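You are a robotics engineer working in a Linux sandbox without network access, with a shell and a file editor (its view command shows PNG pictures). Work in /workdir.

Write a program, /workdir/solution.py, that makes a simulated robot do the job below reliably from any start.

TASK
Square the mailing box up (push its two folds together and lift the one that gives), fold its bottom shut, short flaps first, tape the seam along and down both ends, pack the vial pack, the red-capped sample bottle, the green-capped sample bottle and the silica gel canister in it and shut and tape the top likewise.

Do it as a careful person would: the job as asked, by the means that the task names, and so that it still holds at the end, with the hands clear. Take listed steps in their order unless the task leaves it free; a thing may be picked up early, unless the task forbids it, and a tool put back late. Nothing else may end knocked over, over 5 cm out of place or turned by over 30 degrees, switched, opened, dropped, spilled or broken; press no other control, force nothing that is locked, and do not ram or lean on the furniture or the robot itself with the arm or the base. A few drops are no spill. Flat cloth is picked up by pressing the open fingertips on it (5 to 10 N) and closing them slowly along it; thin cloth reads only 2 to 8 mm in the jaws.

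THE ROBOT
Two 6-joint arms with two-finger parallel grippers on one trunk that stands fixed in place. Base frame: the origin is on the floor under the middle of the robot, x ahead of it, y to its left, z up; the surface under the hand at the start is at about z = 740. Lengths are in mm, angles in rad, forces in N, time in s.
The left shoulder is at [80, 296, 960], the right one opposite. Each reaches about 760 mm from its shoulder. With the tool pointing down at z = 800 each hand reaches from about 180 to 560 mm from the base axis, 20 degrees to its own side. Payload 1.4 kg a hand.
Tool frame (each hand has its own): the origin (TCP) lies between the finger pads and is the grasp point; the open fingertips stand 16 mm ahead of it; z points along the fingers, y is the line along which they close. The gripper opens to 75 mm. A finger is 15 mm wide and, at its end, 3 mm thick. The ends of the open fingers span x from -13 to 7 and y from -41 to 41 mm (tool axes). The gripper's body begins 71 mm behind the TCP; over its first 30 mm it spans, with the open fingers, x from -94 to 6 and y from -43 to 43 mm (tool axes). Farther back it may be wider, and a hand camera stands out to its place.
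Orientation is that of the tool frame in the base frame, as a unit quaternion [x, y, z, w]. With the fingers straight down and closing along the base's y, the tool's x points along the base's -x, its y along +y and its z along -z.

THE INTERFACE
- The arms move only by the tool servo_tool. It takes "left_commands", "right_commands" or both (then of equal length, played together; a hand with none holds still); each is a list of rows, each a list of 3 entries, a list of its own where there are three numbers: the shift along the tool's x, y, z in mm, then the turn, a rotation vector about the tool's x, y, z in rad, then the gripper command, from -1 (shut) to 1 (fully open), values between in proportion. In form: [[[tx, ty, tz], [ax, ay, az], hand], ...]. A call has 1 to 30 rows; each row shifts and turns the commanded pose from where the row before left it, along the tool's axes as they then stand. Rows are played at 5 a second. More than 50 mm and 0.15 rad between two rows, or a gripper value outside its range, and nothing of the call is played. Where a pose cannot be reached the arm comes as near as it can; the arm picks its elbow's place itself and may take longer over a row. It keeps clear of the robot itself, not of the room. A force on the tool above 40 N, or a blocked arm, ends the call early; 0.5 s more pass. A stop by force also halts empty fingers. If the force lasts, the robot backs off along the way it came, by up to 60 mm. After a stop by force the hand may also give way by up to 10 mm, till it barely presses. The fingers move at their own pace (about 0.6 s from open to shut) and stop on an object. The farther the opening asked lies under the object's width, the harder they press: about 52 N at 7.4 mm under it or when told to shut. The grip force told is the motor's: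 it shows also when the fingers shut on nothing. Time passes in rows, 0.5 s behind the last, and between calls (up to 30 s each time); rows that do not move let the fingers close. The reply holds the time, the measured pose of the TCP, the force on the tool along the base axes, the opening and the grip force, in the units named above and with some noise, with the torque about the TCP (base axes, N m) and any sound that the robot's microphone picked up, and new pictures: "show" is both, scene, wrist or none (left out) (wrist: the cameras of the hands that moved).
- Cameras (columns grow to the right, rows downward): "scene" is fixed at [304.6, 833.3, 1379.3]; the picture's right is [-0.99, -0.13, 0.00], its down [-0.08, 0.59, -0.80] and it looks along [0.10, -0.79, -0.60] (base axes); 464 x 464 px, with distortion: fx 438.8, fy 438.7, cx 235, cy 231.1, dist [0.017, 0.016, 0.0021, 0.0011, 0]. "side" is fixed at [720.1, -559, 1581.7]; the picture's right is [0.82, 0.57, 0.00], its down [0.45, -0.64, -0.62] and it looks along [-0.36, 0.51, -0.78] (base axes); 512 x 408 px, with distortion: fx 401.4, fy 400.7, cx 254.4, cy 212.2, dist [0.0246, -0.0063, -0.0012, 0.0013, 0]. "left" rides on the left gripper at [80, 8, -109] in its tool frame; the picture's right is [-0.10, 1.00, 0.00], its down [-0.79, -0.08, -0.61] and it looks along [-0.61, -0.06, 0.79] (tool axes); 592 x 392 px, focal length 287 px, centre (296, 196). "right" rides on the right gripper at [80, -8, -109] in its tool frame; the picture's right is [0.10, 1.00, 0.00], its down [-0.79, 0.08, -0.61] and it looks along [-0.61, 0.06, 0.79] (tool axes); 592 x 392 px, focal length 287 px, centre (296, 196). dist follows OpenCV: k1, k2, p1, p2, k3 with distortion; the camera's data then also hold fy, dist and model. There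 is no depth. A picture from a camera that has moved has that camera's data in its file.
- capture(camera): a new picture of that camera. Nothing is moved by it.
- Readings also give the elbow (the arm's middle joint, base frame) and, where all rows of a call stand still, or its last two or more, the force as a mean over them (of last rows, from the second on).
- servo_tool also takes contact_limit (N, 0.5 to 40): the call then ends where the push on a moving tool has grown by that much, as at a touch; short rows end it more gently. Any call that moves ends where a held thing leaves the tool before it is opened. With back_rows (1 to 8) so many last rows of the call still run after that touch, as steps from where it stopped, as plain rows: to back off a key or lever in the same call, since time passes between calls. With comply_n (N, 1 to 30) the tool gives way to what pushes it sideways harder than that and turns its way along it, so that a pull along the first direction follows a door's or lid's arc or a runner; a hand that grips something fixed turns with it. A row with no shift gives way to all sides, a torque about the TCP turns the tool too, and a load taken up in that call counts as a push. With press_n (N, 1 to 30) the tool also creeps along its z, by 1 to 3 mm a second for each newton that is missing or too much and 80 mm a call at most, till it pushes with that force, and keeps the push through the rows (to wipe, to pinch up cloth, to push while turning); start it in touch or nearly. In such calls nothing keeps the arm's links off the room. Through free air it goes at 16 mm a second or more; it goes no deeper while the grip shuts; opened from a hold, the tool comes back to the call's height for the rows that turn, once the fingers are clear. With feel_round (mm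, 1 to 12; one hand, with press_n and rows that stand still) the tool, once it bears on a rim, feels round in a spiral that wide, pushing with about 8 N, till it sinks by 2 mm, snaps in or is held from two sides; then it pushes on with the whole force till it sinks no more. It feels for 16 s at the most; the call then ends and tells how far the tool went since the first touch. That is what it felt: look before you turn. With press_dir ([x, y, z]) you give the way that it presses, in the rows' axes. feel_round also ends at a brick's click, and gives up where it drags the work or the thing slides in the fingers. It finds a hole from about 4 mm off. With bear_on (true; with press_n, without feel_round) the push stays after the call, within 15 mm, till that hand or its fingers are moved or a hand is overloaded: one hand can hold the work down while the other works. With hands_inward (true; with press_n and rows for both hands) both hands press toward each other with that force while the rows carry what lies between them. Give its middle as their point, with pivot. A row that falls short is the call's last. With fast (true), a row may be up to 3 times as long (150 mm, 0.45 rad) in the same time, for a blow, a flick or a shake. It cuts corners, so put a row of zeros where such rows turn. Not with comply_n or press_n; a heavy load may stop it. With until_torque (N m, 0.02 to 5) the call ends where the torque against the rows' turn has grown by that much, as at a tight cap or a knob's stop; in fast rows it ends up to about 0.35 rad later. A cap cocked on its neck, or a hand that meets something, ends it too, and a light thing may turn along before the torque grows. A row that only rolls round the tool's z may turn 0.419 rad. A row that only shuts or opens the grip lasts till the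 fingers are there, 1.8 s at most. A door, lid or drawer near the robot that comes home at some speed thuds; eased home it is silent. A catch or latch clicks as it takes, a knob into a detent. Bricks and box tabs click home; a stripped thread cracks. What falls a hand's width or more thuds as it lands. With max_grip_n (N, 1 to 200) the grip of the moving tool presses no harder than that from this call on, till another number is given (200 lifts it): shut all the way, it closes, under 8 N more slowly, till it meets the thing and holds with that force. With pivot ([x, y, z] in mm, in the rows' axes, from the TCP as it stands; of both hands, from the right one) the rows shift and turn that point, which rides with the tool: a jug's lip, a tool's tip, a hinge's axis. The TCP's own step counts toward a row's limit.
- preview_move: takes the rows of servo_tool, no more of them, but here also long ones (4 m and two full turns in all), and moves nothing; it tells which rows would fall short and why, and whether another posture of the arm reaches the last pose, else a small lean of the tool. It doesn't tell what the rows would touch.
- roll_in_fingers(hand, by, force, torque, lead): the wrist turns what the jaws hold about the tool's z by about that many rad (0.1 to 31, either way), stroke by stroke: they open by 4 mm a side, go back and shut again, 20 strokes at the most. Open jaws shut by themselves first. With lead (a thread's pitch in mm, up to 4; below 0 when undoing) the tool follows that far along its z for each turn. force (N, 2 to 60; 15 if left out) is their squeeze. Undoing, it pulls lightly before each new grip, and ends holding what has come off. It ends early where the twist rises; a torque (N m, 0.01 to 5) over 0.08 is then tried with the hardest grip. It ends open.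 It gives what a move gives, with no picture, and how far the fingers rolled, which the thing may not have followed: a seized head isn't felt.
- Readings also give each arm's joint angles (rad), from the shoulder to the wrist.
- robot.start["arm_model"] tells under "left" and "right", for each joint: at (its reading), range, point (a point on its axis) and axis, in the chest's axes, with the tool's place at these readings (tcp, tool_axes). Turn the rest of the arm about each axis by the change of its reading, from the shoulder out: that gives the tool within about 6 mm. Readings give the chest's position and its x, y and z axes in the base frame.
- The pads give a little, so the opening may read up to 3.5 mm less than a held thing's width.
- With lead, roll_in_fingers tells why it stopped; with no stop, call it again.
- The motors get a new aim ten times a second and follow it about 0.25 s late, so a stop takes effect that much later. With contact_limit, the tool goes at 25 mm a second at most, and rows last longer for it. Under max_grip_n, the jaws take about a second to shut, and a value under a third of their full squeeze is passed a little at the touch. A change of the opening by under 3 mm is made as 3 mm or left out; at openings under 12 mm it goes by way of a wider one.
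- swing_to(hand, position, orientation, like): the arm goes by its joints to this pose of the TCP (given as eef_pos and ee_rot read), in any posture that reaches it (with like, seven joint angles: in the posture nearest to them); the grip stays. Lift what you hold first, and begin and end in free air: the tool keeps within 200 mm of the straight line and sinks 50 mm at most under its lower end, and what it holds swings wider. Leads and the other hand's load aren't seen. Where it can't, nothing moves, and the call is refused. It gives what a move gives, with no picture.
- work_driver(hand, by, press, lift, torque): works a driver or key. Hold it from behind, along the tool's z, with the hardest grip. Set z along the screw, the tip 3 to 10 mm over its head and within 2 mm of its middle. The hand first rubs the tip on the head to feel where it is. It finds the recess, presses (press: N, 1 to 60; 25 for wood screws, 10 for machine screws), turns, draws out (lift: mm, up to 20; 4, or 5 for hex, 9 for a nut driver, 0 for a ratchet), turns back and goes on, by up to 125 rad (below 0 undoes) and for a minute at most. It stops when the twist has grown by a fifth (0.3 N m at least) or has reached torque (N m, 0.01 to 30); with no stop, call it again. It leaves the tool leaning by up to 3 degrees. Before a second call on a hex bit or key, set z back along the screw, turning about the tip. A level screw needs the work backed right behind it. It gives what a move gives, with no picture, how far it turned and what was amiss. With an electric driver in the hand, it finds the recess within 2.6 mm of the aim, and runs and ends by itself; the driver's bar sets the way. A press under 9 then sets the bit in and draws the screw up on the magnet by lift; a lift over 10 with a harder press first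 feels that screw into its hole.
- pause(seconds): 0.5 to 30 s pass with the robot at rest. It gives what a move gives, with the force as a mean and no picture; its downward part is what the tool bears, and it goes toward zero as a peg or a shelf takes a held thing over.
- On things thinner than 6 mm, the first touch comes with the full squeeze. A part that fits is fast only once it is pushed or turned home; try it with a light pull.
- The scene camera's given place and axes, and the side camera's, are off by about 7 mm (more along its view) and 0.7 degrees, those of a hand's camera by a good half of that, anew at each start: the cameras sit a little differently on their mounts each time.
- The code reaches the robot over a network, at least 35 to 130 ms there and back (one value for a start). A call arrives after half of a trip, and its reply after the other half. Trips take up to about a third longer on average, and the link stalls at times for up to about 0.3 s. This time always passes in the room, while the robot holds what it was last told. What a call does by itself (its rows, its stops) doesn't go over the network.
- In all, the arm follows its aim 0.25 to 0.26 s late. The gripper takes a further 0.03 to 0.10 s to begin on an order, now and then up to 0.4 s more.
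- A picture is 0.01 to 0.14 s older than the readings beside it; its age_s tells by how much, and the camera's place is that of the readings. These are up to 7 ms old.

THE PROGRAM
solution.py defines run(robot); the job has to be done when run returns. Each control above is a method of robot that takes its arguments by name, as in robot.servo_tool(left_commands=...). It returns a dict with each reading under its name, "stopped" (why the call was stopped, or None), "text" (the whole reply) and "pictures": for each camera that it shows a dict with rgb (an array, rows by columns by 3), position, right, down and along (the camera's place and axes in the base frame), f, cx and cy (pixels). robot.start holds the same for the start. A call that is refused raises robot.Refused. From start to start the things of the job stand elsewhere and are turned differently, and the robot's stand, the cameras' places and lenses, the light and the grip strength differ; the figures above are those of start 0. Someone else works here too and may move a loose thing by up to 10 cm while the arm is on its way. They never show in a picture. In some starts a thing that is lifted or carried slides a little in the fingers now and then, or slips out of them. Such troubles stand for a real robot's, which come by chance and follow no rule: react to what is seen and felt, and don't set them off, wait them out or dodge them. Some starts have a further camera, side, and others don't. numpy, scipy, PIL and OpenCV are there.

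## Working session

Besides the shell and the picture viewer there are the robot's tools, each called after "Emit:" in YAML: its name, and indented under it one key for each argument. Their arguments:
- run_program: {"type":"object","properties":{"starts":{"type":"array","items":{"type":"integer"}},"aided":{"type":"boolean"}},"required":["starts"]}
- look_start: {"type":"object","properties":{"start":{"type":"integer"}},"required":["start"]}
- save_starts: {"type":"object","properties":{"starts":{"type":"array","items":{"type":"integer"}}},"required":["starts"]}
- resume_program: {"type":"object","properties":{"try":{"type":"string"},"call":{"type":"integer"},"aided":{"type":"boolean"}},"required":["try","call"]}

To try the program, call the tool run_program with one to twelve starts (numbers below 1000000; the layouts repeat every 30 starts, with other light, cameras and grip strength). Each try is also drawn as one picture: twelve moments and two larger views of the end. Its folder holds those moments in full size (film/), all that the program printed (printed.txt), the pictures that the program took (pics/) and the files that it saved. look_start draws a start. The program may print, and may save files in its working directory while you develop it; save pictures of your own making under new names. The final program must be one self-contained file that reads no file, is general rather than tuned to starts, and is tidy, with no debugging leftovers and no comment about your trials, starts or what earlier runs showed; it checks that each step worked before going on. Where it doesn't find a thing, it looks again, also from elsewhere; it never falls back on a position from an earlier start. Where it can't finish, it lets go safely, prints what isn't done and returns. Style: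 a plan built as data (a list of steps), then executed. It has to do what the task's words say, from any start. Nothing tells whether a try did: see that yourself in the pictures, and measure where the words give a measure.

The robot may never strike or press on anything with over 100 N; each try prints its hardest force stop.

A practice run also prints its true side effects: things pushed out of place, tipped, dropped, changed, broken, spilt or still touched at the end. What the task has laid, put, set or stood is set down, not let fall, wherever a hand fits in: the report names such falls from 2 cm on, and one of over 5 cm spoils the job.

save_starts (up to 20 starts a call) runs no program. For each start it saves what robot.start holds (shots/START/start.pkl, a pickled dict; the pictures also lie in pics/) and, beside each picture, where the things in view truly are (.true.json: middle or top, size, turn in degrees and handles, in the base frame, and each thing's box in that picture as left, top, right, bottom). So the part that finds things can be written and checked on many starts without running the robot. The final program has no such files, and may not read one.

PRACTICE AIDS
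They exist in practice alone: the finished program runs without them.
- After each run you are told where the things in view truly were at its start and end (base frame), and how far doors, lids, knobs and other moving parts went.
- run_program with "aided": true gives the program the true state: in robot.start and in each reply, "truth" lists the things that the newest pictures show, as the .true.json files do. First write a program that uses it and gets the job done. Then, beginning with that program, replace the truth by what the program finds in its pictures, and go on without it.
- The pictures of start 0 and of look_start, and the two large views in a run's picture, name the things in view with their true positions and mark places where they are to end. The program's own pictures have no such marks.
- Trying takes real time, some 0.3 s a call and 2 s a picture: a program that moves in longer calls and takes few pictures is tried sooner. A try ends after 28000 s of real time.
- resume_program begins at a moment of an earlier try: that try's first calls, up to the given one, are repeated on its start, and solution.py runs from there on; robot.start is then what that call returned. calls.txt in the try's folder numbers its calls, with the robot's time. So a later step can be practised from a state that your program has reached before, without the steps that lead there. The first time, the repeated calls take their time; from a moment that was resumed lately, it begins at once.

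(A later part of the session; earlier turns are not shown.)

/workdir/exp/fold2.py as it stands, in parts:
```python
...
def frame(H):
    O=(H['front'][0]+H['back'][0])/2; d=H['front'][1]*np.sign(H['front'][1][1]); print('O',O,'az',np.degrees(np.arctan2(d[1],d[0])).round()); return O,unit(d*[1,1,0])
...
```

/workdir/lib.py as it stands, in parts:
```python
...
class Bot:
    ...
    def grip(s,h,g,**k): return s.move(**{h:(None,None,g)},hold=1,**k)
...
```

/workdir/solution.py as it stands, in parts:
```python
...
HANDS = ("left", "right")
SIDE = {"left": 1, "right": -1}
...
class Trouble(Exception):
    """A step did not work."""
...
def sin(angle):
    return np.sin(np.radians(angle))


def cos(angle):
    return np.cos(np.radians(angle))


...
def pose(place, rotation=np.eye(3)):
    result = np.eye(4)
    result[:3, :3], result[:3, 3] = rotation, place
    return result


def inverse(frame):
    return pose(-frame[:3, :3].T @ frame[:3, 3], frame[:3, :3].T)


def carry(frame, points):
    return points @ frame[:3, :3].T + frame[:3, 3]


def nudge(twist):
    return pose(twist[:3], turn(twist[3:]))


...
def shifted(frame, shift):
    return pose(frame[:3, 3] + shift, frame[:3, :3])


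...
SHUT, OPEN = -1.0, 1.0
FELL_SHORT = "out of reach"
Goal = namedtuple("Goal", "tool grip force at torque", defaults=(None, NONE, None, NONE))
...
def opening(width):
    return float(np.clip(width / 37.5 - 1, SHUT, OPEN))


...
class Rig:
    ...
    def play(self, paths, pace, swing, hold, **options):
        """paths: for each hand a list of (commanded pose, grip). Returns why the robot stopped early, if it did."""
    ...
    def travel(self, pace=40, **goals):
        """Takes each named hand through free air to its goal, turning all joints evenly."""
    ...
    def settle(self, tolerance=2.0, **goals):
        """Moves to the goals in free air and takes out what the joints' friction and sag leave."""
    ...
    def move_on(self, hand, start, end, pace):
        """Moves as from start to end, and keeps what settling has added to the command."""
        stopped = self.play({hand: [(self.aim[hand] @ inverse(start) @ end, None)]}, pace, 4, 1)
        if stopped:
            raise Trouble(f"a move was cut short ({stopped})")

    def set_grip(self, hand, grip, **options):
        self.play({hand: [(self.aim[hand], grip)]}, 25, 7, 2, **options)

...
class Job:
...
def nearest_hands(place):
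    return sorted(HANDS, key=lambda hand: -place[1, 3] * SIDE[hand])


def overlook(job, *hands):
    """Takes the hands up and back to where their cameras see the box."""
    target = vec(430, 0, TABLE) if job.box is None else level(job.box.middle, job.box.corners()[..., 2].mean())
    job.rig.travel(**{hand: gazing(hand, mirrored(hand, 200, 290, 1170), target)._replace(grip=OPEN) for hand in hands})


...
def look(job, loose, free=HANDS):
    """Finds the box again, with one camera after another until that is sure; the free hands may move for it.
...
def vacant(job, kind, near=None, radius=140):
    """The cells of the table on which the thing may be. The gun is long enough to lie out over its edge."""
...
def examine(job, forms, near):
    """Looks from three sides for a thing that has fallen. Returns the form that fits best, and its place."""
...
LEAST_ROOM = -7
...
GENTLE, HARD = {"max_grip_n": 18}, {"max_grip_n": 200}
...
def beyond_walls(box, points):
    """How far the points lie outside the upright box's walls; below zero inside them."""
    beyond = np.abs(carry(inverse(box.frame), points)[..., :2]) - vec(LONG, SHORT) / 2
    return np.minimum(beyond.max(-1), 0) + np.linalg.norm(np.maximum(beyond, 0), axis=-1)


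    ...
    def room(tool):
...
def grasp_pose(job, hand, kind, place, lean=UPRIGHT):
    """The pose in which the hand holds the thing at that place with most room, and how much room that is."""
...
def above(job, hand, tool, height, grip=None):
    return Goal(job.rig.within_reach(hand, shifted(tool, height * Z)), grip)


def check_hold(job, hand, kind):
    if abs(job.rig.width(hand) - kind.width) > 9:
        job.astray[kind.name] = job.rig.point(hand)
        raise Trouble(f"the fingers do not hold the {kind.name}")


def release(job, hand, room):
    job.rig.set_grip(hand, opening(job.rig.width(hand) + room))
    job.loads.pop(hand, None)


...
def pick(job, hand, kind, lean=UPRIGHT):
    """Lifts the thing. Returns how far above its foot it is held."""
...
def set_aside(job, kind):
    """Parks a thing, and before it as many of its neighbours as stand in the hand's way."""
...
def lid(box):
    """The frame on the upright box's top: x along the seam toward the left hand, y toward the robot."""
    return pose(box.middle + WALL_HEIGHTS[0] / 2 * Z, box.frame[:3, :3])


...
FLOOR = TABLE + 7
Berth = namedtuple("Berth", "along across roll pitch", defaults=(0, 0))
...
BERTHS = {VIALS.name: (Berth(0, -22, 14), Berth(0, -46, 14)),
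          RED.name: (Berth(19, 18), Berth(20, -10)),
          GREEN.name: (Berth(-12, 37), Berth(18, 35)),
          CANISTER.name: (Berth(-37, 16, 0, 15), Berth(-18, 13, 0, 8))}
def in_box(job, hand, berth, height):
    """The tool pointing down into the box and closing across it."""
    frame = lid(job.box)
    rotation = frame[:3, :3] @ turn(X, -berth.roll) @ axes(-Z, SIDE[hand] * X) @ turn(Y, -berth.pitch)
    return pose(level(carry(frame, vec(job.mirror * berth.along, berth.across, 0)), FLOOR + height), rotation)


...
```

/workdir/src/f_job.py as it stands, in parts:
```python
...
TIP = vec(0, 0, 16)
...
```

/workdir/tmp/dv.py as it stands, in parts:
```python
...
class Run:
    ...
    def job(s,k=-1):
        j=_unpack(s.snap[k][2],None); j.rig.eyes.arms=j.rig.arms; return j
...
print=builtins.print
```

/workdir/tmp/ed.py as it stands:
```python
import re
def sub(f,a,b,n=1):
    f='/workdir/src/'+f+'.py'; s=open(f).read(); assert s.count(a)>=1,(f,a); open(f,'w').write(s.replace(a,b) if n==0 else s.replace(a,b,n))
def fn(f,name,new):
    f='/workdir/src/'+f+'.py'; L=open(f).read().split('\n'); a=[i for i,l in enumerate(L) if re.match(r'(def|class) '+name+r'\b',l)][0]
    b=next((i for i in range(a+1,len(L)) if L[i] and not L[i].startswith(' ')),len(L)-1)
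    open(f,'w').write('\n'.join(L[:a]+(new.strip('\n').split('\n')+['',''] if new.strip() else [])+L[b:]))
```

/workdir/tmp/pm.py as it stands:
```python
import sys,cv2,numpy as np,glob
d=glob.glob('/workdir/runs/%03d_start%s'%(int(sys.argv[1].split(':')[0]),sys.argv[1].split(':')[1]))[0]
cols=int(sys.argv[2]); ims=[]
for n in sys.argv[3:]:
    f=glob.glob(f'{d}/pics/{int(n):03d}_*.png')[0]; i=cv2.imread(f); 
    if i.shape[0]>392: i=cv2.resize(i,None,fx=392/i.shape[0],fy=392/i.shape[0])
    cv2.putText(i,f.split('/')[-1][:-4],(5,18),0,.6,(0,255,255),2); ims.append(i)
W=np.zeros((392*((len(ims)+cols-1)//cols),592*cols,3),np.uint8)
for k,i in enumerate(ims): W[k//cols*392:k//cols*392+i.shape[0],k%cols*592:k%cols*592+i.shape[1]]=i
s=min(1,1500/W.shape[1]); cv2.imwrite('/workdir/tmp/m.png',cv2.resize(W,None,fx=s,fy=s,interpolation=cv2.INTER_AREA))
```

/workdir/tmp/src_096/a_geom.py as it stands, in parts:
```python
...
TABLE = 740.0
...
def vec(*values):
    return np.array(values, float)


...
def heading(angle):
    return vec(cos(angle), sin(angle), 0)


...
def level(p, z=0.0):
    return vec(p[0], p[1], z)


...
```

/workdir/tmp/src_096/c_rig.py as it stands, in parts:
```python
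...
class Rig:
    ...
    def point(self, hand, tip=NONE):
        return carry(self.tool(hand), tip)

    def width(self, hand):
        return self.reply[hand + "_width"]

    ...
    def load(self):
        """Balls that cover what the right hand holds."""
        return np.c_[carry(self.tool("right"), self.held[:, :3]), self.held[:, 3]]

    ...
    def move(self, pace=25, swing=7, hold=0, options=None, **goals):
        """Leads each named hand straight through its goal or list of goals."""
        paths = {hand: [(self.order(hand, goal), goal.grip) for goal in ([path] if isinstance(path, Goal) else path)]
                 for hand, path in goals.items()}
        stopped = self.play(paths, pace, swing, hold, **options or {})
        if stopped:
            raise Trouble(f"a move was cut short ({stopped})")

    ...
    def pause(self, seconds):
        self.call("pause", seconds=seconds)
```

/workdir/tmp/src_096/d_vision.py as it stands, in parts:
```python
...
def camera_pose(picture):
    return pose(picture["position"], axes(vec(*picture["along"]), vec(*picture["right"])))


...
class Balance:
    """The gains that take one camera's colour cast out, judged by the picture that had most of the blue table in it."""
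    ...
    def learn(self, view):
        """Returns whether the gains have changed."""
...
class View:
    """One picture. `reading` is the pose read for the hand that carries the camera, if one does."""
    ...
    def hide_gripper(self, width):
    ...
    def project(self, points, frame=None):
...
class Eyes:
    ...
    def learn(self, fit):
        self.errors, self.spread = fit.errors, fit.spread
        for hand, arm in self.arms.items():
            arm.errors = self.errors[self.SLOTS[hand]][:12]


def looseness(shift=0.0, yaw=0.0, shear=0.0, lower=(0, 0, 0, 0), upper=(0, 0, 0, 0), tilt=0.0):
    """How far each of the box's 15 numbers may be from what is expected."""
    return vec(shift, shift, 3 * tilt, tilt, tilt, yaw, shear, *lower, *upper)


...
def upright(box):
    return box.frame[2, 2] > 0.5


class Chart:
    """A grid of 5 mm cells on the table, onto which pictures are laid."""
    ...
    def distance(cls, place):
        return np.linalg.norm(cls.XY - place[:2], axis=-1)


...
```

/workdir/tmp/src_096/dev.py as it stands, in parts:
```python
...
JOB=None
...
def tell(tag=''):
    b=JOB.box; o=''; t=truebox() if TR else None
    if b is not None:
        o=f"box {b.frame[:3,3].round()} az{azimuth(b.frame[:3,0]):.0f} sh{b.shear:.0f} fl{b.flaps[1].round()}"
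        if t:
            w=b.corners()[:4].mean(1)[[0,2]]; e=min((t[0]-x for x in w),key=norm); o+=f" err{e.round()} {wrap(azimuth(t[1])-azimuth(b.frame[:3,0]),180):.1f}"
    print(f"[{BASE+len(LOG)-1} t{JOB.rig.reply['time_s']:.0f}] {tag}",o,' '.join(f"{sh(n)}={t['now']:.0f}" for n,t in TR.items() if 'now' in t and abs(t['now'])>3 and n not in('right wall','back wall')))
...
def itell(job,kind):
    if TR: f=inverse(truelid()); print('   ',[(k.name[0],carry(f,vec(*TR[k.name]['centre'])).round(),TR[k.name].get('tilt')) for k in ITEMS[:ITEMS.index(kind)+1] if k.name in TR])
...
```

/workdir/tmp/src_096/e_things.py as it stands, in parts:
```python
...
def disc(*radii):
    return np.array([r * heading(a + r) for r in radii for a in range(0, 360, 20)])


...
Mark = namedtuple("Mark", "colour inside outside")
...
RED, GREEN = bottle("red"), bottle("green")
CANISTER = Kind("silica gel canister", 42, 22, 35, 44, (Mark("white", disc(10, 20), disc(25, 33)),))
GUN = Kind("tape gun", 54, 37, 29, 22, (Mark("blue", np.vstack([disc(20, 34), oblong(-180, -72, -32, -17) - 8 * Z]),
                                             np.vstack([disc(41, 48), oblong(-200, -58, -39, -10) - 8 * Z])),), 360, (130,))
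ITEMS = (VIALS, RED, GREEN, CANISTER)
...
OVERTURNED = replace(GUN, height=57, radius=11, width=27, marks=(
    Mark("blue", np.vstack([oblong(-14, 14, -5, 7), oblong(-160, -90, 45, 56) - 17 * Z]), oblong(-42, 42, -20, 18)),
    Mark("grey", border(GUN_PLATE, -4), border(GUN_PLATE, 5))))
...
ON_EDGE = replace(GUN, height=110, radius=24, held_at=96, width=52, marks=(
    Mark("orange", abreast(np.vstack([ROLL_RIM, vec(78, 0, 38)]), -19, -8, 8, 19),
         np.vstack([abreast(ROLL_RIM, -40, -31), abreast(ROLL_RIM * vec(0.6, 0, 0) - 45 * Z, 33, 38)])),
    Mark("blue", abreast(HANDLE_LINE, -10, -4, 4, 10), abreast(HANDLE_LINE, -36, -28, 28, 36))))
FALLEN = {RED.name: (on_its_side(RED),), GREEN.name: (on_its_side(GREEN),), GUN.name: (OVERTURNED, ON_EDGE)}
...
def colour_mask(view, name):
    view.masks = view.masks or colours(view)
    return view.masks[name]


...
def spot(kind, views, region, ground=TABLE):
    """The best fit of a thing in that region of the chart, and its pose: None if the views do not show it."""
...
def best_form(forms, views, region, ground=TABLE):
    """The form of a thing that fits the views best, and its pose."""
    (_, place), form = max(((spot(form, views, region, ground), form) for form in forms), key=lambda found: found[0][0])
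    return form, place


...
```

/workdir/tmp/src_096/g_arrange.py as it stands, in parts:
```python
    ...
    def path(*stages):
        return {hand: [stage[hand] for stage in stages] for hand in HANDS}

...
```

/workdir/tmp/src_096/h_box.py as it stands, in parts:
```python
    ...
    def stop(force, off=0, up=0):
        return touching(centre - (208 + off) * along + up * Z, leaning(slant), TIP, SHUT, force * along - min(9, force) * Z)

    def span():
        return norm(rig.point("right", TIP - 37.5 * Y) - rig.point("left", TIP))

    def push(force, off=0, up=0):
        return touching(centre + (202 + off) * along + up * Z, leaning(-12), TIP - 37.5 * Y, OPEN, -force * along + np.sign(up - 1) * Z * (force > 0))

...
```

```bash
cd /workdir; python3 - <<'E'
import cv2,glob,numpy as np
fs=sorted(glob.glob('runs/097_start196/film/*'))[4:]
ims=[cv2.resize(cv2.imread(f),(480,400)) for f in fs]
for i,f in zip(ims,fs): cv2.putText(i,f[-11:],(5,18),0,.6,(0,255,255),2)
cv2.imwrite('tmp/m1.png',np.vstack([np.hstack(ims[:4]),np.hstack(ims[4:8])]))
E
python3 tmp/pm.py 97:195 3 412 524 526 528 535 540 542 563 564; grep -h -o -E "span [-0-9]+" runs/0[6-9]*/printed.txt | awk '{print $2}' | sort -n | uniq -c | tr '\n' ';'
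```

```text
      1 -144;      1 -95;      1 -27;      1 -23;
```

View /workdir/tmp/m1.png

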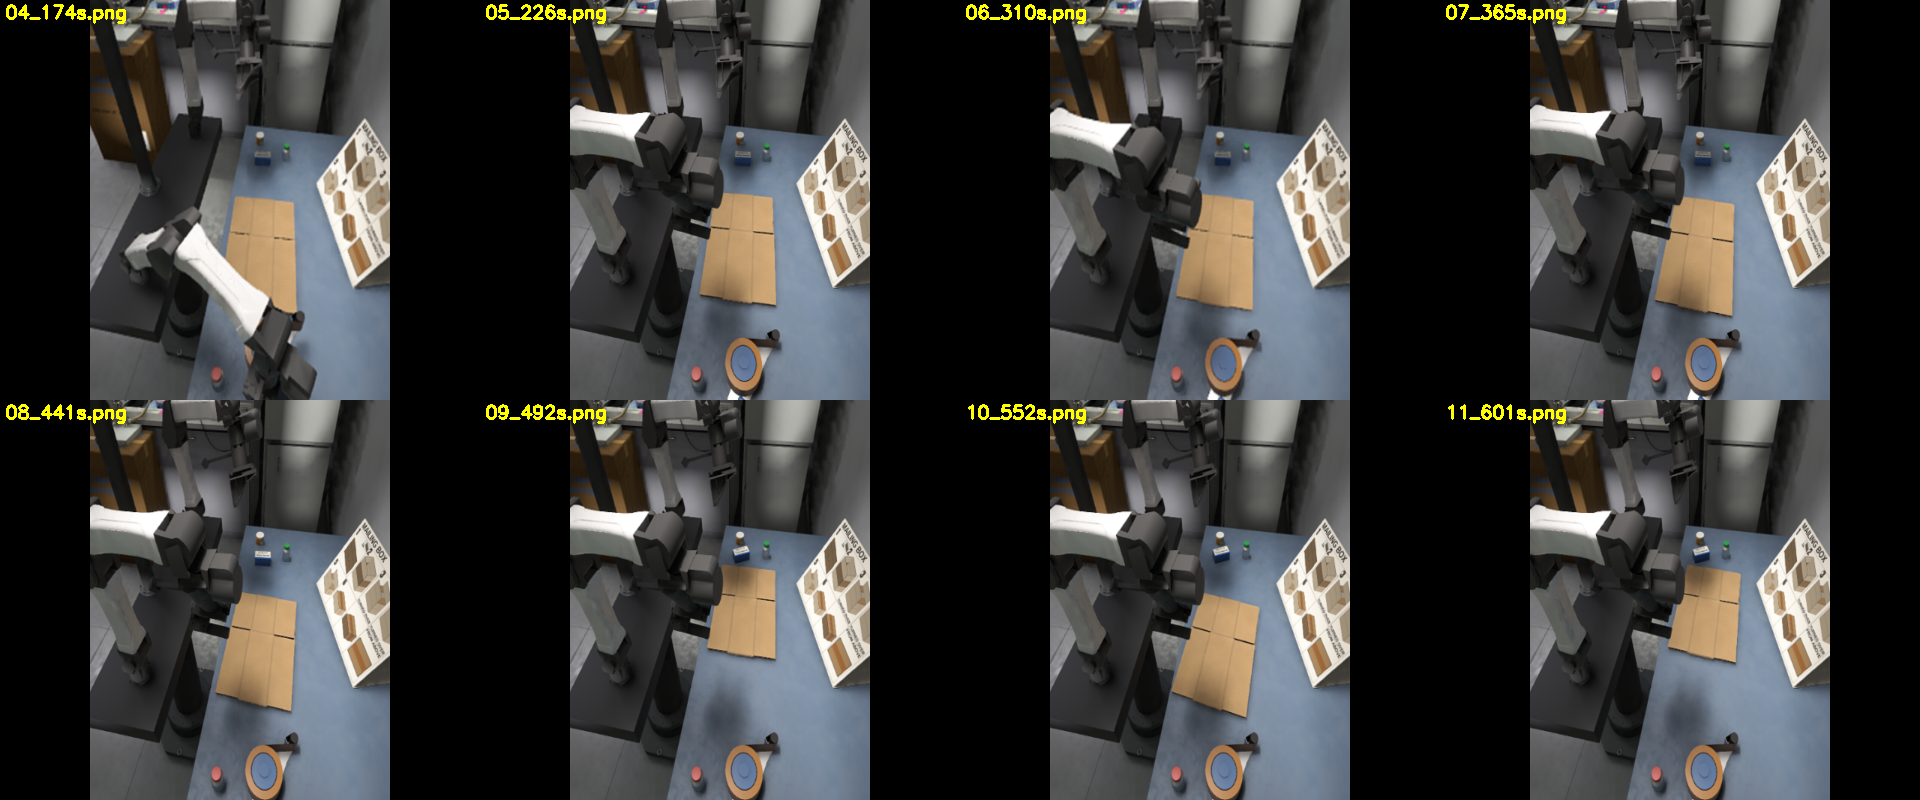

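View /workdir/tmp/m.png

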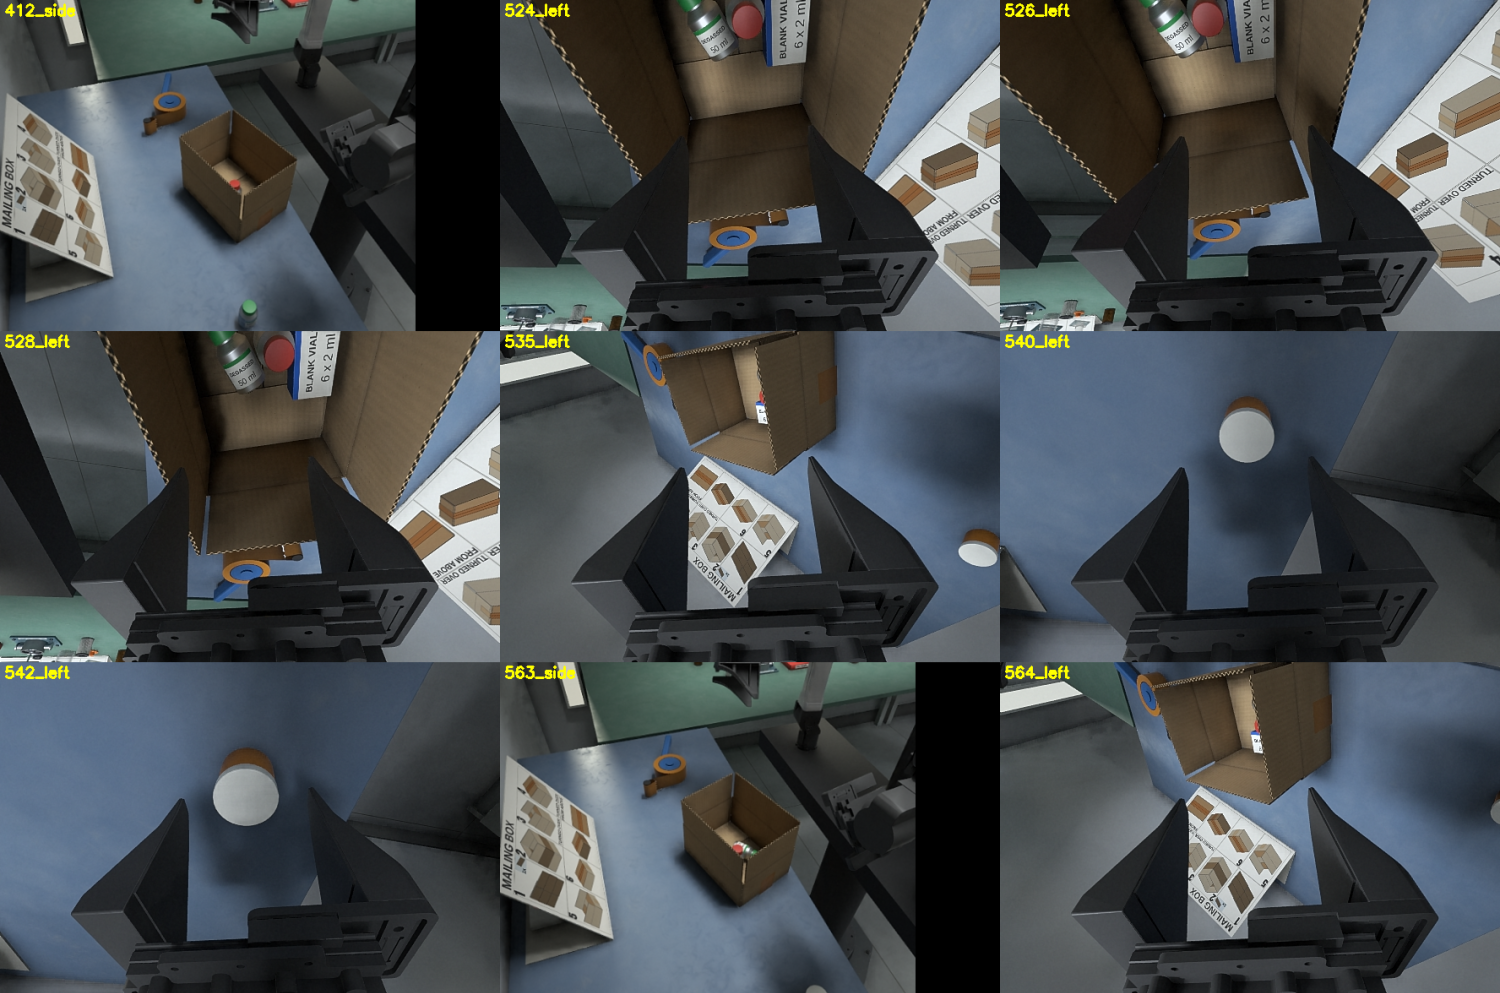

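```bash
cd /workdir; cp -r src tmp/src_097; python3 - <<'E'
import sys; sys.path.insert(0,'tmp')
from ed import sub
sub('h_box','''along, slant, most = heading(angle), (40, 34, 48)[job.attempt % 3], 27 + 3 * min(job.attempt, 1)''','''along, slant = heading(angle), (40, 40, 34, 48)[job.attempt % 4]''')
sub('h_box','''        for force in (10, 19, most):
            rig.move(pace=12, left=stop(force), right=push(force))
''','''        for force in (10, 19, 27):
            rig.move(pace=12, left=stop(force), right=push(force))
            tell(f"push {force} {span()-at_first:.0f} {rig.point('left', TIP) - centre} {rig.reply['left_contact_force']} {rig.reply['right_contact_force']}")
''')
sub('h_box','''        rig.move(pace=6, hold=3, left=stop(most), right=push(most, -1, 28))
''','''        rig.move(pace=6, hold=3, left=stop(27), right=push(27, -1, 28))
        tell(f"lift {span()-at_first:.0f} {rig.point('left', TIP) - centre} {rig.point('right', TIP) - centre} {rig.reply['left_contact_force']} {rig.reply['right_contact_force']}")
        for force in (30, 33, 36) if job.attempt else ():
            if span() > at_first - 10:
                rig.move(pace=6, left=stop(force))
                rig.pause(2)
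                tell(f"harder {force} {span()-at_first:.0f} {rig.point('left', TIP) - centre} {rig.point('right', TIP) - centre} {rig.reply['left_contact_force']} {rig.reply['right_contact_force']}")
''')
E
grep -n "def sub" -A6 tmp/ed.py; grep -n "span()" src/h_box.py | cut -c1-120; sed -n 80,140p src/dev.py | grep -n -i -E "upto|tries" ; cat bd | head -40
```

```text
2:def sub(f,a,b,n=1):
3-    f='/workdir/src/'+f+'.py'; s=open(f).read(); assert s.count(a)>=1,(f,a); open(f,'w').write(s.replace(a,b) if n==0 else s.replace(a,b,n))
4-def fn(f,name,new):
5-    f='/workdir/src/'+f+'.py'; L=open(f).read().split('\n'); a=[i for i,l in enumerate(L) if re.match(r'(def|class) '+name+r'\b',l)][0]
6-    b=next((i for i in range(a+1,len(L)) if L[i] and not L[i].startswith(' ')),len(L)-1)
7-    open(f,'w').write('\n'.join(L[:a]+(new.strip('\n').split('\n')+['',''] if new.strip() else [])+L[b:]))
24:    def span():
51:        centre, at_first = centre + along * ((rig.point("left", TIP) - centre) @ along + 203), span()
54:            tell(f"push {force} {span()-at_first:.0f} {rig.point('left', TIP) - centre} {rig.reply['left_contact_forc
55:            demand(span() > at_first - 20, "a finger has slipped over its fold")
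57:        tell(f"lift {span()-at_first:.0f} {rig.point('left', TIP) - centre} {rig.point('right', TIP) - centre} {rig.r
59:            if span() > at_first - 10:
62:                tell(f"harder {force} {span()-at_first:.0f} {rig.point('left', TIP) - centre} {rig.point('right', TIP
64:        tell(f"span {span()-at_first:.0f}")
65:        demand(span() < at_first - 14, "the fold did not give")
18:    if UPTO: steps=steps[:[UPTO in s.name for s in steps].index(True)+1]
#!/usr/bin/env python3
"""bd [final] [run=N[:start] from=namepart|end[#k]] [as=step] [upto=namepart] [x=file only=fn]"""
import sys,glob,pickle,base64,py_compile
A=dict(a.split('=',1) if '=' in a else (a,1) for a in sys.argv[1:])
s=''.join(open(f).read() for f in sorted(glob.glob('/workdir/src/?_*.py')))
if 'final' in A:
    import re
    s=re.sub(r'(?m)^ +[gi]?tell\(.*\n','',s).rstrip()+'\n'
else:
    s+=open('/workdir/src/dev.py').read()
    if 'x' in A: s+=open(A['x']).read()
    if 'only' in A: s+=f"\nONLY={A['only']!r}\n"
    if 'upto' in A: s+=f"\nUPTO={A['upto']!r}\n"
    if 'run' in A:
        r,*st=A['run'].split(':'); d=glob.glob(f"/workdir/runs/{int(r):03d}_"+(f"start{st[0]}" if st else "*"))[0]; L=pickle.load(open(d+'/log.pkl','rb')); f,*k=A['from'].split('#')
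        n,name,st,tr=L['snap'][-1] if f=='end' else [x for x in L['snap'] if x[1] and f in x[1]][int(k[0]) if k else 0]
        name=A.get('as',name)
        print('resume',d.split('/')[-1],n,name,'|',open(d+'/calls.txt').read().split('\n')[n-1][:80])
        s+=f"\nRESUME={base64.b64encode(pickle.dumps((name,st,tr)))!r}\nBASE={n}\n"
open('/workdir/solution.py','w').write(s); py_compile.compile('/workdir/solution.py',doraise=True)
```

```bash
cd /workdir; python3 - <<'E'
import sys; sys.path.insert(0,'tmp')
from ed import sub, fn
sub('h_box','''            tell(f"push {force} {span()-at_first:.0f} {rig.point('left', TIP) - centre} {rig.reply['left_contact_force']} {rig.reply['right_contact_force']}")
''','')
sub('h_box','for force in (30, 33, 36) if job.attempt else ():','for force in (30, 33) if job.attempt else ():')
sub('h_box','(40, 40, 34, 48)[job.attempt % 4]','(40, 34, 48)[job.attempt % 3]')
sub('c_rig','''            self.play({hand: [(self.aim[hand] @ nudge(np.clip(miss * 0.85, -10, 10)), None)] for hand, miss in misses.items()}, 10, 4, 1)
''','''            paths = {hand: [(self.aim[hand] @ nudge(np.clip(miss * 0.85, -10, 10)), None)] for hand, miss in misses.items()}
            stopped = self.play(paths, 10, 4, 1)
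            if stopped not in (None, FELL_SHORT):
                raise Trouble(f"a move was cut short ({stopped})")
''')
sub('e_things','''GUN.name: (OVERTURNED, ON_EDGE)}
''','''GUN.name: (OVERTURNED, ON_EDGE)}

# In the box, a thing that has toppled is known by a patch of its colour.
TOPPLED = {kind.name: (replace(kind, height=height, radius=9, marks=(Mark(colour, disc(2, 6), disc(outside, outside + 6)),)),)
           for kind, colour, height, outside in ((RED, "red", 21, 22), (GREEN, "green", 21, 22), (CANISTER, "amber", 35, 28))}
''')
sub('e_things','''             "table": table}''','''             "amber": (red > 2.7 * blue) & (red > 1.35 * green) & (green > 1.5 * blue) & (red > 95),
             "table": table}''')
fn('k_pack','look_inside','''
def look_inside(job, hand, kind):
    """Looks into the box for a thing, from one place after another. Returns its form, and its place or None."""
    for across in (0, -30, 30):
        job.rig.travel(**{hand: above(job, hand, in_box(job, hand, Berth(0, across), 0), 215, OPEN)})
        view = job.rig.view(hand)
        for form in (kind, *TOPPLED.get(kind.name, ())):
            place = spot(form, [view], vacant(job, kind, job.box.middle, 130), FLOOR - 2)[1]
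            if place is not None and beyond_walls(job.box, place[:3, 3]) < 0:
                tell(f"inside {across} {form.height} {carry(inverse(lid(job.box)), place[:3, 3])[:2]}")
                return form, place
    return kind, None


def holding_at(job, hand, kind, berth, height):
    """The tool's pose in which the thing, held that far above its foot, touches the box's floor."""
    tilt = berth.roll + berth.pitch
    return in_box(job, hand, berth, height * cos(tilt) + kind.width / 2 * sin(tilt))
''')
fn('k_pack','lower_in','''
def lower_in(job, hand, kind):
    """Brings the thing down into the box where there is room. Returns how far above its foot it is held."""
    rig, height = job.rig, pick(job, hand, kind)
    entry = holding_at(job, hand, kind, BERTHS[kind.name][0], height)
    rig.move(**{hand: above(job, hand, rig.tool(hand), FLOOR + height + 213 - rig.point(hand)[2])})
    rig.travel(pace=30, **{hand: above(job, hand, entry, 215)})
    check_hold(job, hand, kind)
    rig.move(pace=15, **{hand: [above(job, hand, entry, up) for up in (170, 130, 95)]})
    rig.settle(**{hand: above(job, hand, entry, 75)})
    check_hold(job, hand, kind)
    rig.move(pace=10, **{hand: [above(job, hand, entry, up) for up in (40, 12)]})
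    return height


def take_again(job, hand, kind):
    """Lifts a thing that has slipped into the box a little off its floor. Returns how far above its foot it is held."""
    rig, (along, across, _) = job.rig, carry(inverse(lid(job.box)), job.things[kind.name][:3, 3])
    berth = BERTHS[kind.name][0]._replace(along=job.mirror * along, across=across)
    if abs(berth.along + berth.pitch) > 32 or abs(across + berth.roll) > 48:
        raise Trouble(f"the {kind.name} has slipped into the box, too near a wall to be taken again")
    tool = in_box(job, hand, berth, kind.held_at)
    rig.travel(**{hand: above(job, hand, tool, 215, opening(kind.width + 20))})
    rig.move(pace=15, **{hand: [above(job, hand, tool, up) for up in (170, 130, 95)]})
    rig.settle(**{hand: above(job, hand, tool, 55)})
    rig.move_on(hand, above(job, hand, tool, 55).tool, tool, 10)
    rig.set_grip(hand, SHUT, **GENTLE)
    check_hold(job, hand, kind)
    job.loads[hand], height = (kind, tool), rig.point(hand)[2] - FLOOR
    rig.move(pace=10, **{hand: above(job, hand, tool, 12)})
    return height


def stand_in_berth(job, hand, kind, height):
    rig, berth = job.rig, holding_at(job, hand, kind, BERTHS[kind.name][1], height)
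    rig.move(pace=6, **{hand: Goal(shifted(berth, 10 * Z))})
    rig.settle(**{hand: Goal(shifted(berth, 7 * Z))})
    rig.move_on(hand, shifted(berth, 7 * Z), shifted(berth, -2 * Z), 5)
    release(job, hand, 14)
    rig.move(pace=12, **{hand: Goal(shifted(berth, (106 - height) * Z))})
    rig.move(pace=15, **{hand: [above(job, hand, in_box(job, hand, Berth(0, 0), 0), up) for up in (140, 180, 215)]})
''')
fn('k_pack','pack','''
def pack(job, kind):
    """Stands the thing near the middle of the box, where the short flaps will pass it."""
    job.mirror = job.mirror or SIDE[nearest_hands(job.things[CANISTER.name])[0]]
    if kind.name not in job.packed:
        if beyond_walls(job.box, job.things[kind.name][:3, 3]) < 0:
            job.packed.add(kind.name)
            hand = max(HANDS, key=lambda hand: SIDE[hand] * job.mirror)
            height = take_again(job, hand, kind)
        else:
            if grasp_pose(job, nearest_hands(job.things[kind.name])[0], kind, job.things[kind.name])[1] < LEAST_ROOM:
                set_aside(job, kind)
            hand = nearest_hands(job.things[kind.name])[0]
            height = lower_in(job, hand, kind)
        stand_in_berth(job, hand, kind, height)
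        place = look_inside(job, hand, kind)[1]
        if place is None:
            job.astray[kind.name] = job.box.middle
            raise Trouble(f"the {kind.name} is not to be seen in the box")
        job.things[kind.name] = place
        job.packed.add(kind.name)
        overlook(job, hand)
    look(job, looseness(15, 6, 3, upper=[5] * 4))
    itell(job, kind)
''')
sub('g_arrange','''def retrieve(job, kind):
    """Finds a thing that has left the fingers, on the table or in the open box, and rights it if it has fallen over."""
    forms = (kind, *FALLEN.get(kind.name, ()))
    for _ in range(4):
        near, place = job.astray[kind.name], None
        if kind is not GUN and upright(job.box) and beyond_walls(job.box, near) < 60:
            form, place = look_inside(job, nearest_hands(pose(near))[0], forms)
        if place is None:
            form, place = examine(job, forms, near)
''','''def found_inside(job, kind, near):
    """Whether a thing has slipped into the open box. One that has toppled there is left to lie."""
    for hand in nearest_hands(pose(near)):
        form, place = look_inside(job, hand, kind)
        overlook(job, hand)
        if place is not None:
            job.things[kind.name] = place
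            if form is not kind:
                print(f"The {kind.name} has slipped into the box and lies on its side.")
                job.packed.add(kind.name)
            return True
    return False


def retrieve(job, kind):
    """Finds a thing that has left the fingers, in the open box or on the table, where it is righted if it has fallen over."""
    near = job.astray[kind.name]
    if kind is not GUN and upright(job.box) and beyond_walls(job.box, near) < 60 and found_inside(job, kind, near):
        del job.astray[kind.name]
        return
    for _ in range(4):
        form, place = examine(job, (kind, *FALLEN.get(kind.name, ())), job.astray[kind.name])
''')
E
./bd final; python3 -m pyflakes solution.py 2>&1 | head; grep -n "ground" src/e_things.py | head; grep -n "best_form\|look_inside" solution.py; grep -n "def hues" -B3 -A30 src/d_vision.py | head -70; sed -n 1,40p tmp/dv.py; ls runs/09[2-5]*/log.pkl
```

```text
python3.13: No module named pyflakes
137:def spot(kind, views, region, ground=TABLE):
141:        mask, seen = Chart.lay(view, colour_mask(view, kind.marks[0].colour), ground + kind.height)
148:        point = level(Chart.XY[np.unravel_index(scores.argmax(), scores.shape)], ground)
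154:def best_form(forms, views, region, ground=TABLE):
156:    (_, place), form = max(((spot(form, views, region, ground), form) for form in forms), key=lambda found: found[0][0])
907:def best_form(forms, views, region, ground=TABLE):
1090:        form, place = best_form(forms, views, vacant(job, forms[0], near, 240))
1097:            place = best_form(forms, [view], vacant(job, forms[0]))[1]
1371:        form, place = look_inside(job, hand, kind)
2102:def look_inside(job, hand, kind):
2176:        place = look_inside(job, hand, kind)[1]
51-    return pose(picture["position"], axes(vec(*picture["along"]), vec(*picture["right"])))
52-
53-
54:def hues(colour):
55-    """How much bluer than red, and how much greener than either, the colours are."""
56-    red, green, blue = np.moveaxis(np.log(colour + 6), -1, 0)
57-    return blue - red, green - (red + blue) / 2
58-
59-
60-class Balance:
61-    """The gains that take one camera's colour cast out, judged by the picture that had most of the blue table in it."""
62-    TABLE_BLUE = 0.21
63-
64-    def __init__(self):
65-        self.cells, self.gains = 300, np.ones(3, np.float32)
66-
67-    def learn(self, view):
68-        """Returns whether the gains have changed."""
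69-        laid, seen = Chart.lay(view, view.raw, TABLE)
70-        cool, verdant = hues(laid[seen & Chart.MIDDLE])
71-        table = (verdant < 0.05 + 0.1 * cool) & (cool > -0.3)
72-        if table.any():
73-            table &= np.abs(cool - np.percentile(cool[table], 70)) < 0.2
74-        if table.sum() <= self.cells:
75-            return False
76-        cast = np.median(cool[table]) - self.TABLE_BLUE
77-        gains = np.exp([cast / 2, -np.median(verdant[table]), -cast / 2], dtype=np.float32)
78-        self.cells, self.gains = table.sum(), gains / gains.min()
79-        return True
80-
81-
82-class View:
83-    """One picture. `reading` is the pose read for the hand that carries the camera, if one does."""
84-
import pickle,json,glob,sys,time,os
for f in sorted(glob.glob('/workdir/src/?_*.py'))+['/workdir/src/dev.py']: exec(compile(open(f).read(),f,'exec'))
arms={h:Arm(h) for h in HANDS}
def rd(st,h): return pose(st[h+'_eef_pos'],Rotation.from_quat(st[h+'_ee_rot']).as_matrix())
def mkview(st,n,pic):
    balls=np.vstack([arms[h].balls(rd(st,h),st[h+'_width']) for h in HANDS if h!=n])
    v=View(n,pic,rd(st,n) if n in HANDS else None,balls,np.ones(3,np.float32))
    if n in HANDS: v.hide_gripper(st[n+'_width'])
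    return v
def shot(s):
    st=pickle.load(open(f'/workdir/shots/{s}/start.pkl','rb')); T={}
    for f in glob.glob(f'/workdir/shots/{s}/pics/*.true.json'):
        for t in json.load(open(f))['things']: T[t['name'].replace('mailing box ','')]=t
    return st,T,[mkview(st,n,p) for n,p in st['pictures'].items()]
def rundir(r):
    r,*s=str(r).split(':'); return glob.glob(f'/workdir/runs/{int(r):03d}_'+(f'start{s[0]}' if s else '*'))[0]
class Run:
    def __init__(s,r):
        s.d=rundir(r); s.__dict__.update(pickle.load(open(s.d+'/log.pkl','rb'))); s.V={v[0]:v for v in s.views}
        fs=sorted(f for f in glob.glob(s.d+'/pics/*.png') if '/000_' not in f); fs=fs[len(fs)-len(s.views):]; s.files=dict(zip(s.V,fs))
    def view(s,no,cal=True):
        _,name,reading,w,balls,err=s.V[no]; f=s.files[no]; assert name in f,(f,name); c=json.load(open(f[:-4]+'.json')); c['rgb']=cv2.imread(f)[...,::-1].copy()
        B=s.__dict__.setdefault('bal',{}).setdefault(name,Balance())
        if cal: E=Eyes({h:Arm(h) for h in HANDS}); E.errors=err
        for _ in range(2):
            v=View(name,c,reading,balls,B.gains); v.no=no
            if name in HANDS: v.hide_gripper(w)
            if cal: v.frame=E.camera(v)
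            if _ or getattr(s,'nobal',0) or not B.learn(v): break
        return v
    def prime(s):
        for n in sorted(s.V)[:16]: s.view(n)
        return s
    def truth(s,upto=10**9):
        T={}
        for e in s.log[:upto-s.base+1]:
            for t in e[1].get('truth') or []: T[t['name'].replace('mailing box ','')]=t
        return T
    def job(s,k=-1):
        j=_unpack(s.snap[k][2],None); j.rig.eyes.arms=j.rig.arms; return j
runs/092_start162/log.pkl
runs/092_start163/log.pkl
runs/092_start164/log.pkl
runs/092_start165/log.pkl
runs/092_start166/log.pkl
runs/092_start167/log.pkl
runs/092_start168/log.pkl
runs/092_start169/log.pkl
runs/092_start170/log.pkl
runs/092_start171/log.pkl
runs/092_start172/log.pkl
runs/092_start173/log.pkl
runs/093_start162/log.pkl
runs/094_start172/log.pkl
```

```bash
cd /workdir; python3 - <<'E'
import sys; sys.path.insert(0,'tmp')
from ed import sub
sub('e_things','def best_form(forms, views, region, ground=TABLE):','def best_form(forms, views, region):')
sub('e_things','spot(form, views, region, ground), form','spot(form, views, region), form')
E
cat > tmp/t1.py <<'E'
exec(open('/workdir/tmp/dv.py').read())
def vw(run,no,B):
    f=glob.glob(f'/workdir/runs/097_start{run}/pics/{no:03d}_*.png')[0]; c=json.load(open(f[:-4]+'.json')); c['rgb']=cv2.imread(f)[...,::-1].copy(); name=f.split('_')[-1][:-4]
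    b=B.setdefault(name,Balance())
    for _ in range(2):
        v=View(name,c,camera_pose(c) if name in HANDS else None,np.zeros((1,4)),b.gains)
        if name in HANDS: v.hide_gripper(75)
        if _ or not b.learn(v): break
    return v
reg=Chart.distance(vec(410,-10,740))<110
for run,nos,kinds in((186,(342,427,459,461,463),(CANISTER,GREEN,RED)),(195,(381,410,524,526,528,537),(GREEN,CANISTER,RED))):
    B={}
    for n in(4,5,9,10,13,14): vw(run,n,B)
    for n in nos:
        v=vw(run,n,B); o=f'{run} {n} amber px {int(colour_mask(v,"amber").sum())} '
        for k in kinds:
            for f in(k,*TOPPLED[k.name]):
                s,p=spot(f,[v],reg,FLOOR-2); o+=f'| {k.name[:3]}{f.height} '+('-' if p is None else f'{s:.2f} {p[:2,3].round()}')
        print(o)
# mock of the re-take
R=Run('92:163'); k=[i for i,s in enumerate(R.snap) if s[1] and 'pack the green' in s[1]][0]
for kind in ITEMS:
    j=R.job(k); rig=j.rig; j.packed.discard(kind.name)
    class Rob:
        Refused=KeyError
        def __getattr__(s,n):
            def f(**k):
                r=dict(rig.reply,stopped=None,text='')
                for h in HANDS:
                    r[h+'_eef_pos']=rig.aim[h][:3,3]; r[h+'_ee_rot']=Rotation.from_matrix(rig.aim[h][:3,:3]).as_quat(); r[h+'_width']=max(kind.width,(rig.grip[h]+1)*37.5)
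                print('  ',n,{h:(rig.point(h).round(),round(rig.width(h))) for h in HANDS if h+'_commands' in k}) if kind is GREEN else 0
                return r
            return f
    rig.robot=Rob(); JOB=j; b=BERTHS[kind.name][0]
    j.things[kind.name]=pose(level(carry(lid(j.box),vec(j.mirror*b.along,b.across,0)),FLOOR-2))
    look_inside=lambda job,hand,kind:(kind,job.things[kind.name]); look=lambda *a:None; itell=lambda *a:None
    pack(j,kind); print(kind.name,'ok',j.packed,j.loads)
    j.astray[kind.name]=j.box.middle; retrieve(j,kind); print(j.astray)
E
timeout 120 python3 tmp/t1.py
```

```text
186 342 amber px 128 | sil42 -| sil35 -| gre70 -| gre21 -| red70 -| red21 -
186 427 amber px 216 | sil42 -| sil35 -| gre70 -| gre21 -| red70 -| red21 -
186 459 amber px 770 | sil42 -| sil35 -| gre70 -| gre21 -| red70 -| red21 -
186 461 amber px 1010 | sil42 -| sil35 -| gre70 -| gre21 -| red70 -| red21 -
186 463 amber px 414 | sil42 -| sil35 -| gre70 -| gre21 -| red70 -| red21 -
195 381 amber px 199 | gre70 -| gre21 -| sil42 -| sil35 -| red70 -| red21 -
195 410 amber px 0 | gre70 -| gre21 -| sil42 -| sil35 -| red70 -| red21 -
195 524 amber px 221 | gre70 -| gre21 -| sil42 -| sil35 -| red70 -| red21 -
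195 526 amber px 198 | gre70 -| gre21 -| sil42 -| sil35 -| red70 -| red21 -
195 528 amber px 206 | gre70 -| gre21 -| sil42 -| sil35 -| red70 -| red21 -
195 537 amber px 0 | gre70 -| gre21 -| sil42 -| sil35 -| red70 -| red21 -
vial pack ok {'vial pack', 'red-capped sample bottle'} {}
{}
red-capped sample bottle ok {'vial pack', 'red-capped sample bottle'} {}
{}
   servo_tool {'left': (array([ 288.,  222., 1090.]), 75)}
   servo_tool {'left': (array([ 372.,  -35., 1031.]), 47)}
   servo_tool {'left': (array([372., -35., 911.]), 47)}
   servo_tool {'left': (array([372., -35., 871.]), 47)}
   servo_tool {'left': (array([372., -38., 816.]), 47)}
   servo_tool {'left': (array([372., -38., 816.]), 27)}
   servo_tool {'left': (array([372., -35., 828.]), 27)}
   servo_tool {'left': (array([364.,  -6., 826.]), 27)}
   servo_tool {'left': (array([364.,  -6., 823.]), 27)}
   servo_tool {'left': (array([364.,  -6., 814.]), 27)}
   servo_tool {'left': (array([364.,  -6., 814.]), 41)}
   servo_tool {'left': (array([364.,  -6., 853.]), 41)}
   servo_tool {'left': (array([403., -11., 962.]), 41)}
green-capped sample bottle ok {'green-capped sample bottle', 'vial pack', 'red-capped sample bottle'} {}
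   servo_tool {'right': (array([ 294., -229., 1092.]), 75)}
{}
silica gel canister ok {'silica gel canister', 'green-capped sample bottle', 'vial pack', 'red-capped sample bottle'} {}
{}
```

```bash
cd /workdir; sed -n '/^class View/,/^class Chart/p' src/d_vision.py | head -70; cat > tmp/t2.py <<'E'
exec(open('/workdir/tmp/t1.py').read().split('reg=')[0])
ims=[]
for run,nos in((186,(427,459,463)),(195,(524,528,537))):
    B={}
    for n in(4,5,9,10,13,14): vw(run,n,B)
    for n in nos:
        v=vw(run,n,B); i=(v.colour[...,::-1]*0.6).clip(0,255).astype(np.uint8).copy()
        for c,col in(('amber',(0,255,255)),('green',(0,255,0)),('red',(0,0,255))): i[colour_mask(v,c)>0]=col
        i[v.free<.5]//=3; ims.append(i); print(v.frame[:3,3], v.project(vec(410,-10,800)[None]))
cv2.imwrite('/workdir/tmp/m.png',np.vstack([np.hstack(ims[:3]),np.hstack(ims[3:])]))
E
python3 tmp/t2.py
```

```text
class View:
    """One picture. `reading` is the pose read for the hand that carries the camera, if one does."""

    def __init__(self, name, picture, reading, balls, gains):
        self.name, self.reading, self.balls, self.rgb = name, reading, balls, picture["rgb"]
        self.focal = vec(picture["f"], picture.get("fy") or picture["f"])
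        self.centre = vec(picture["cx"], picture["cy"])
        self.dist = np.zeros(5) if picture.get("dist") is None else np.array(picture["dist"], float)
        self.given = self.frame = camera_pose(picture)
        self.masks = None
        self.size = vec(*self.rgb.shape[1::-1])
        self.raw = cv2.GaussianBlur(self.rgb.astype(np.float32), (0, 0), 0.7)
        self.colour = np.minimum(self.raw * gains, 255)
        red, green, blue = np.moveaxis(self.colour + 6, 2, 0)
        self.warmth = red - blue
        warm = (red > 1.3 * blue) & (red > green) | (red > 258) & (blue < 220)
        self.tan = (warm & (red < 2.1 * green) & (green > 1.08 * blue)).astype(np.float32)
        self.free = np.ones(self.rgb.shape[:2], np.float32)

    def hide_gripper(self, width):
        finger = np.array([(7, -2, 18), (-14, -2, 18), (7, 6, 18), (-14, 6, 18),
                           (7, -2, -71), (-96, -2, -71), (7, 30, -71), (-96, 30, -71)], float)
        parts = [(finger + Y * width / 2) * vec(1, side, 1) for side in (-1, 1)]
        for part in parts + [vec(-44, 0, -100) + CUBE * vec(54, 55, 34)]:
            pixels = self.project(carry(self.reading, part))
            cv2.fillConvexPoly(self.free, cv2.convexHull(pixels.astype(np.int32)), 0)
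        self.free = cv2.erode(self.free, np.ones((21, 21), np.uint8))

    def project(self, points, frame=None):
        frame = self.frame if frame is None else frame
        local = (points - frame[:3, 3]) @ frame[:3, :3]
        flat = np.clip(local[..., :2] / np.maximum(local[..., 2:], 1), -6, 6)
        x, y = flat[..., 0], flat[..., 1]
        k1, k2, p1, p2, k3 = self.dist
        r = np.minimum(x * x + y * y, 1.5)
        bent = np.stack([x * k + 2 * p1 * x * y + p2 * (r + 2 * x * x), y * k + p1 * (r + 2 * y * y) + 2 * p2 * x * y], -1)
        return bent * self.focal + self.centre - 0.5

    @staticmethod
    def sample(image, pixels):
        pixels = pixels.astype(np.float32)
        values = cv2.remap(image, np.atleast_2d(pixels[..., 0]), np.atleast_2d(pixels[..., 1]), cv2.INTER_LINEAR)
        return values.reshape(pixels.shape[:-1] + image.shape[2:])

    def sees(self, points):
        """Which of the points lie in the picture and are not behind an arm."""
        pixels = self.project(points)
        seen = (self.sample(self.free, pixels) > 0.99) & (pixels > 4).all(-1) & (pixels < self.size - 5).all(-1)
        rays = points - self.frame[:3, 3]
        reach = np.linalg.norm(rays, axis=-1, keepdims=True)
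        centres = self.balls[:, :3] - self.frame[:3, 3]
        depth = rays / reach @ centres.T
        near = (centres ** 2).sum(1) - depth ** 2 < self.balls[:, 3] ** 2
        return seen & ~(near & (depth > 0) & (depth < reach + 40)).any(-1)

    def silhouette(self, corners):
        """The mask that convex solids cover, and each solid's outline as a ring of corner numbers."""
        mask, rings = np.zeros(self.rgb.shape[:2], np.uint8), []
        for solid in self.project(corners).astype(np.float32):
            ring = cv2.convexHull(solid, returnPoints=False)[:, 0]
            cv2.fillConvexPoly(mask, np.round(solid[ring] * 8).astype(np.int32), 1, shift=3)
            rings.append(ring)
        return mask, rings

    def rim(self, corners):
        """Points on the solids' common outline, as weights of all their corners; their normals; their edges."""
        mask, rings = self.silhouette(corners)
        flat, count = corners.reshape(-1, 3), corners.shape[1]
        pixels = self.project(flat)
[ 377.8   80.6 1053.9] [[265.9  51.2]]
[ 374.9   80.8 1055.2] [[266.3  46.4]]
[ 352.3   71.2 1060.4] [[301.1  45.2]]
[ 374.5   71.  1055.5] [[287.5  22.3]]
[ 349.5   61.2 1058.3] [[328.4  22.6]]
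[ 433.9  -81.6 1074.7] [[318.9  61.3]]
```

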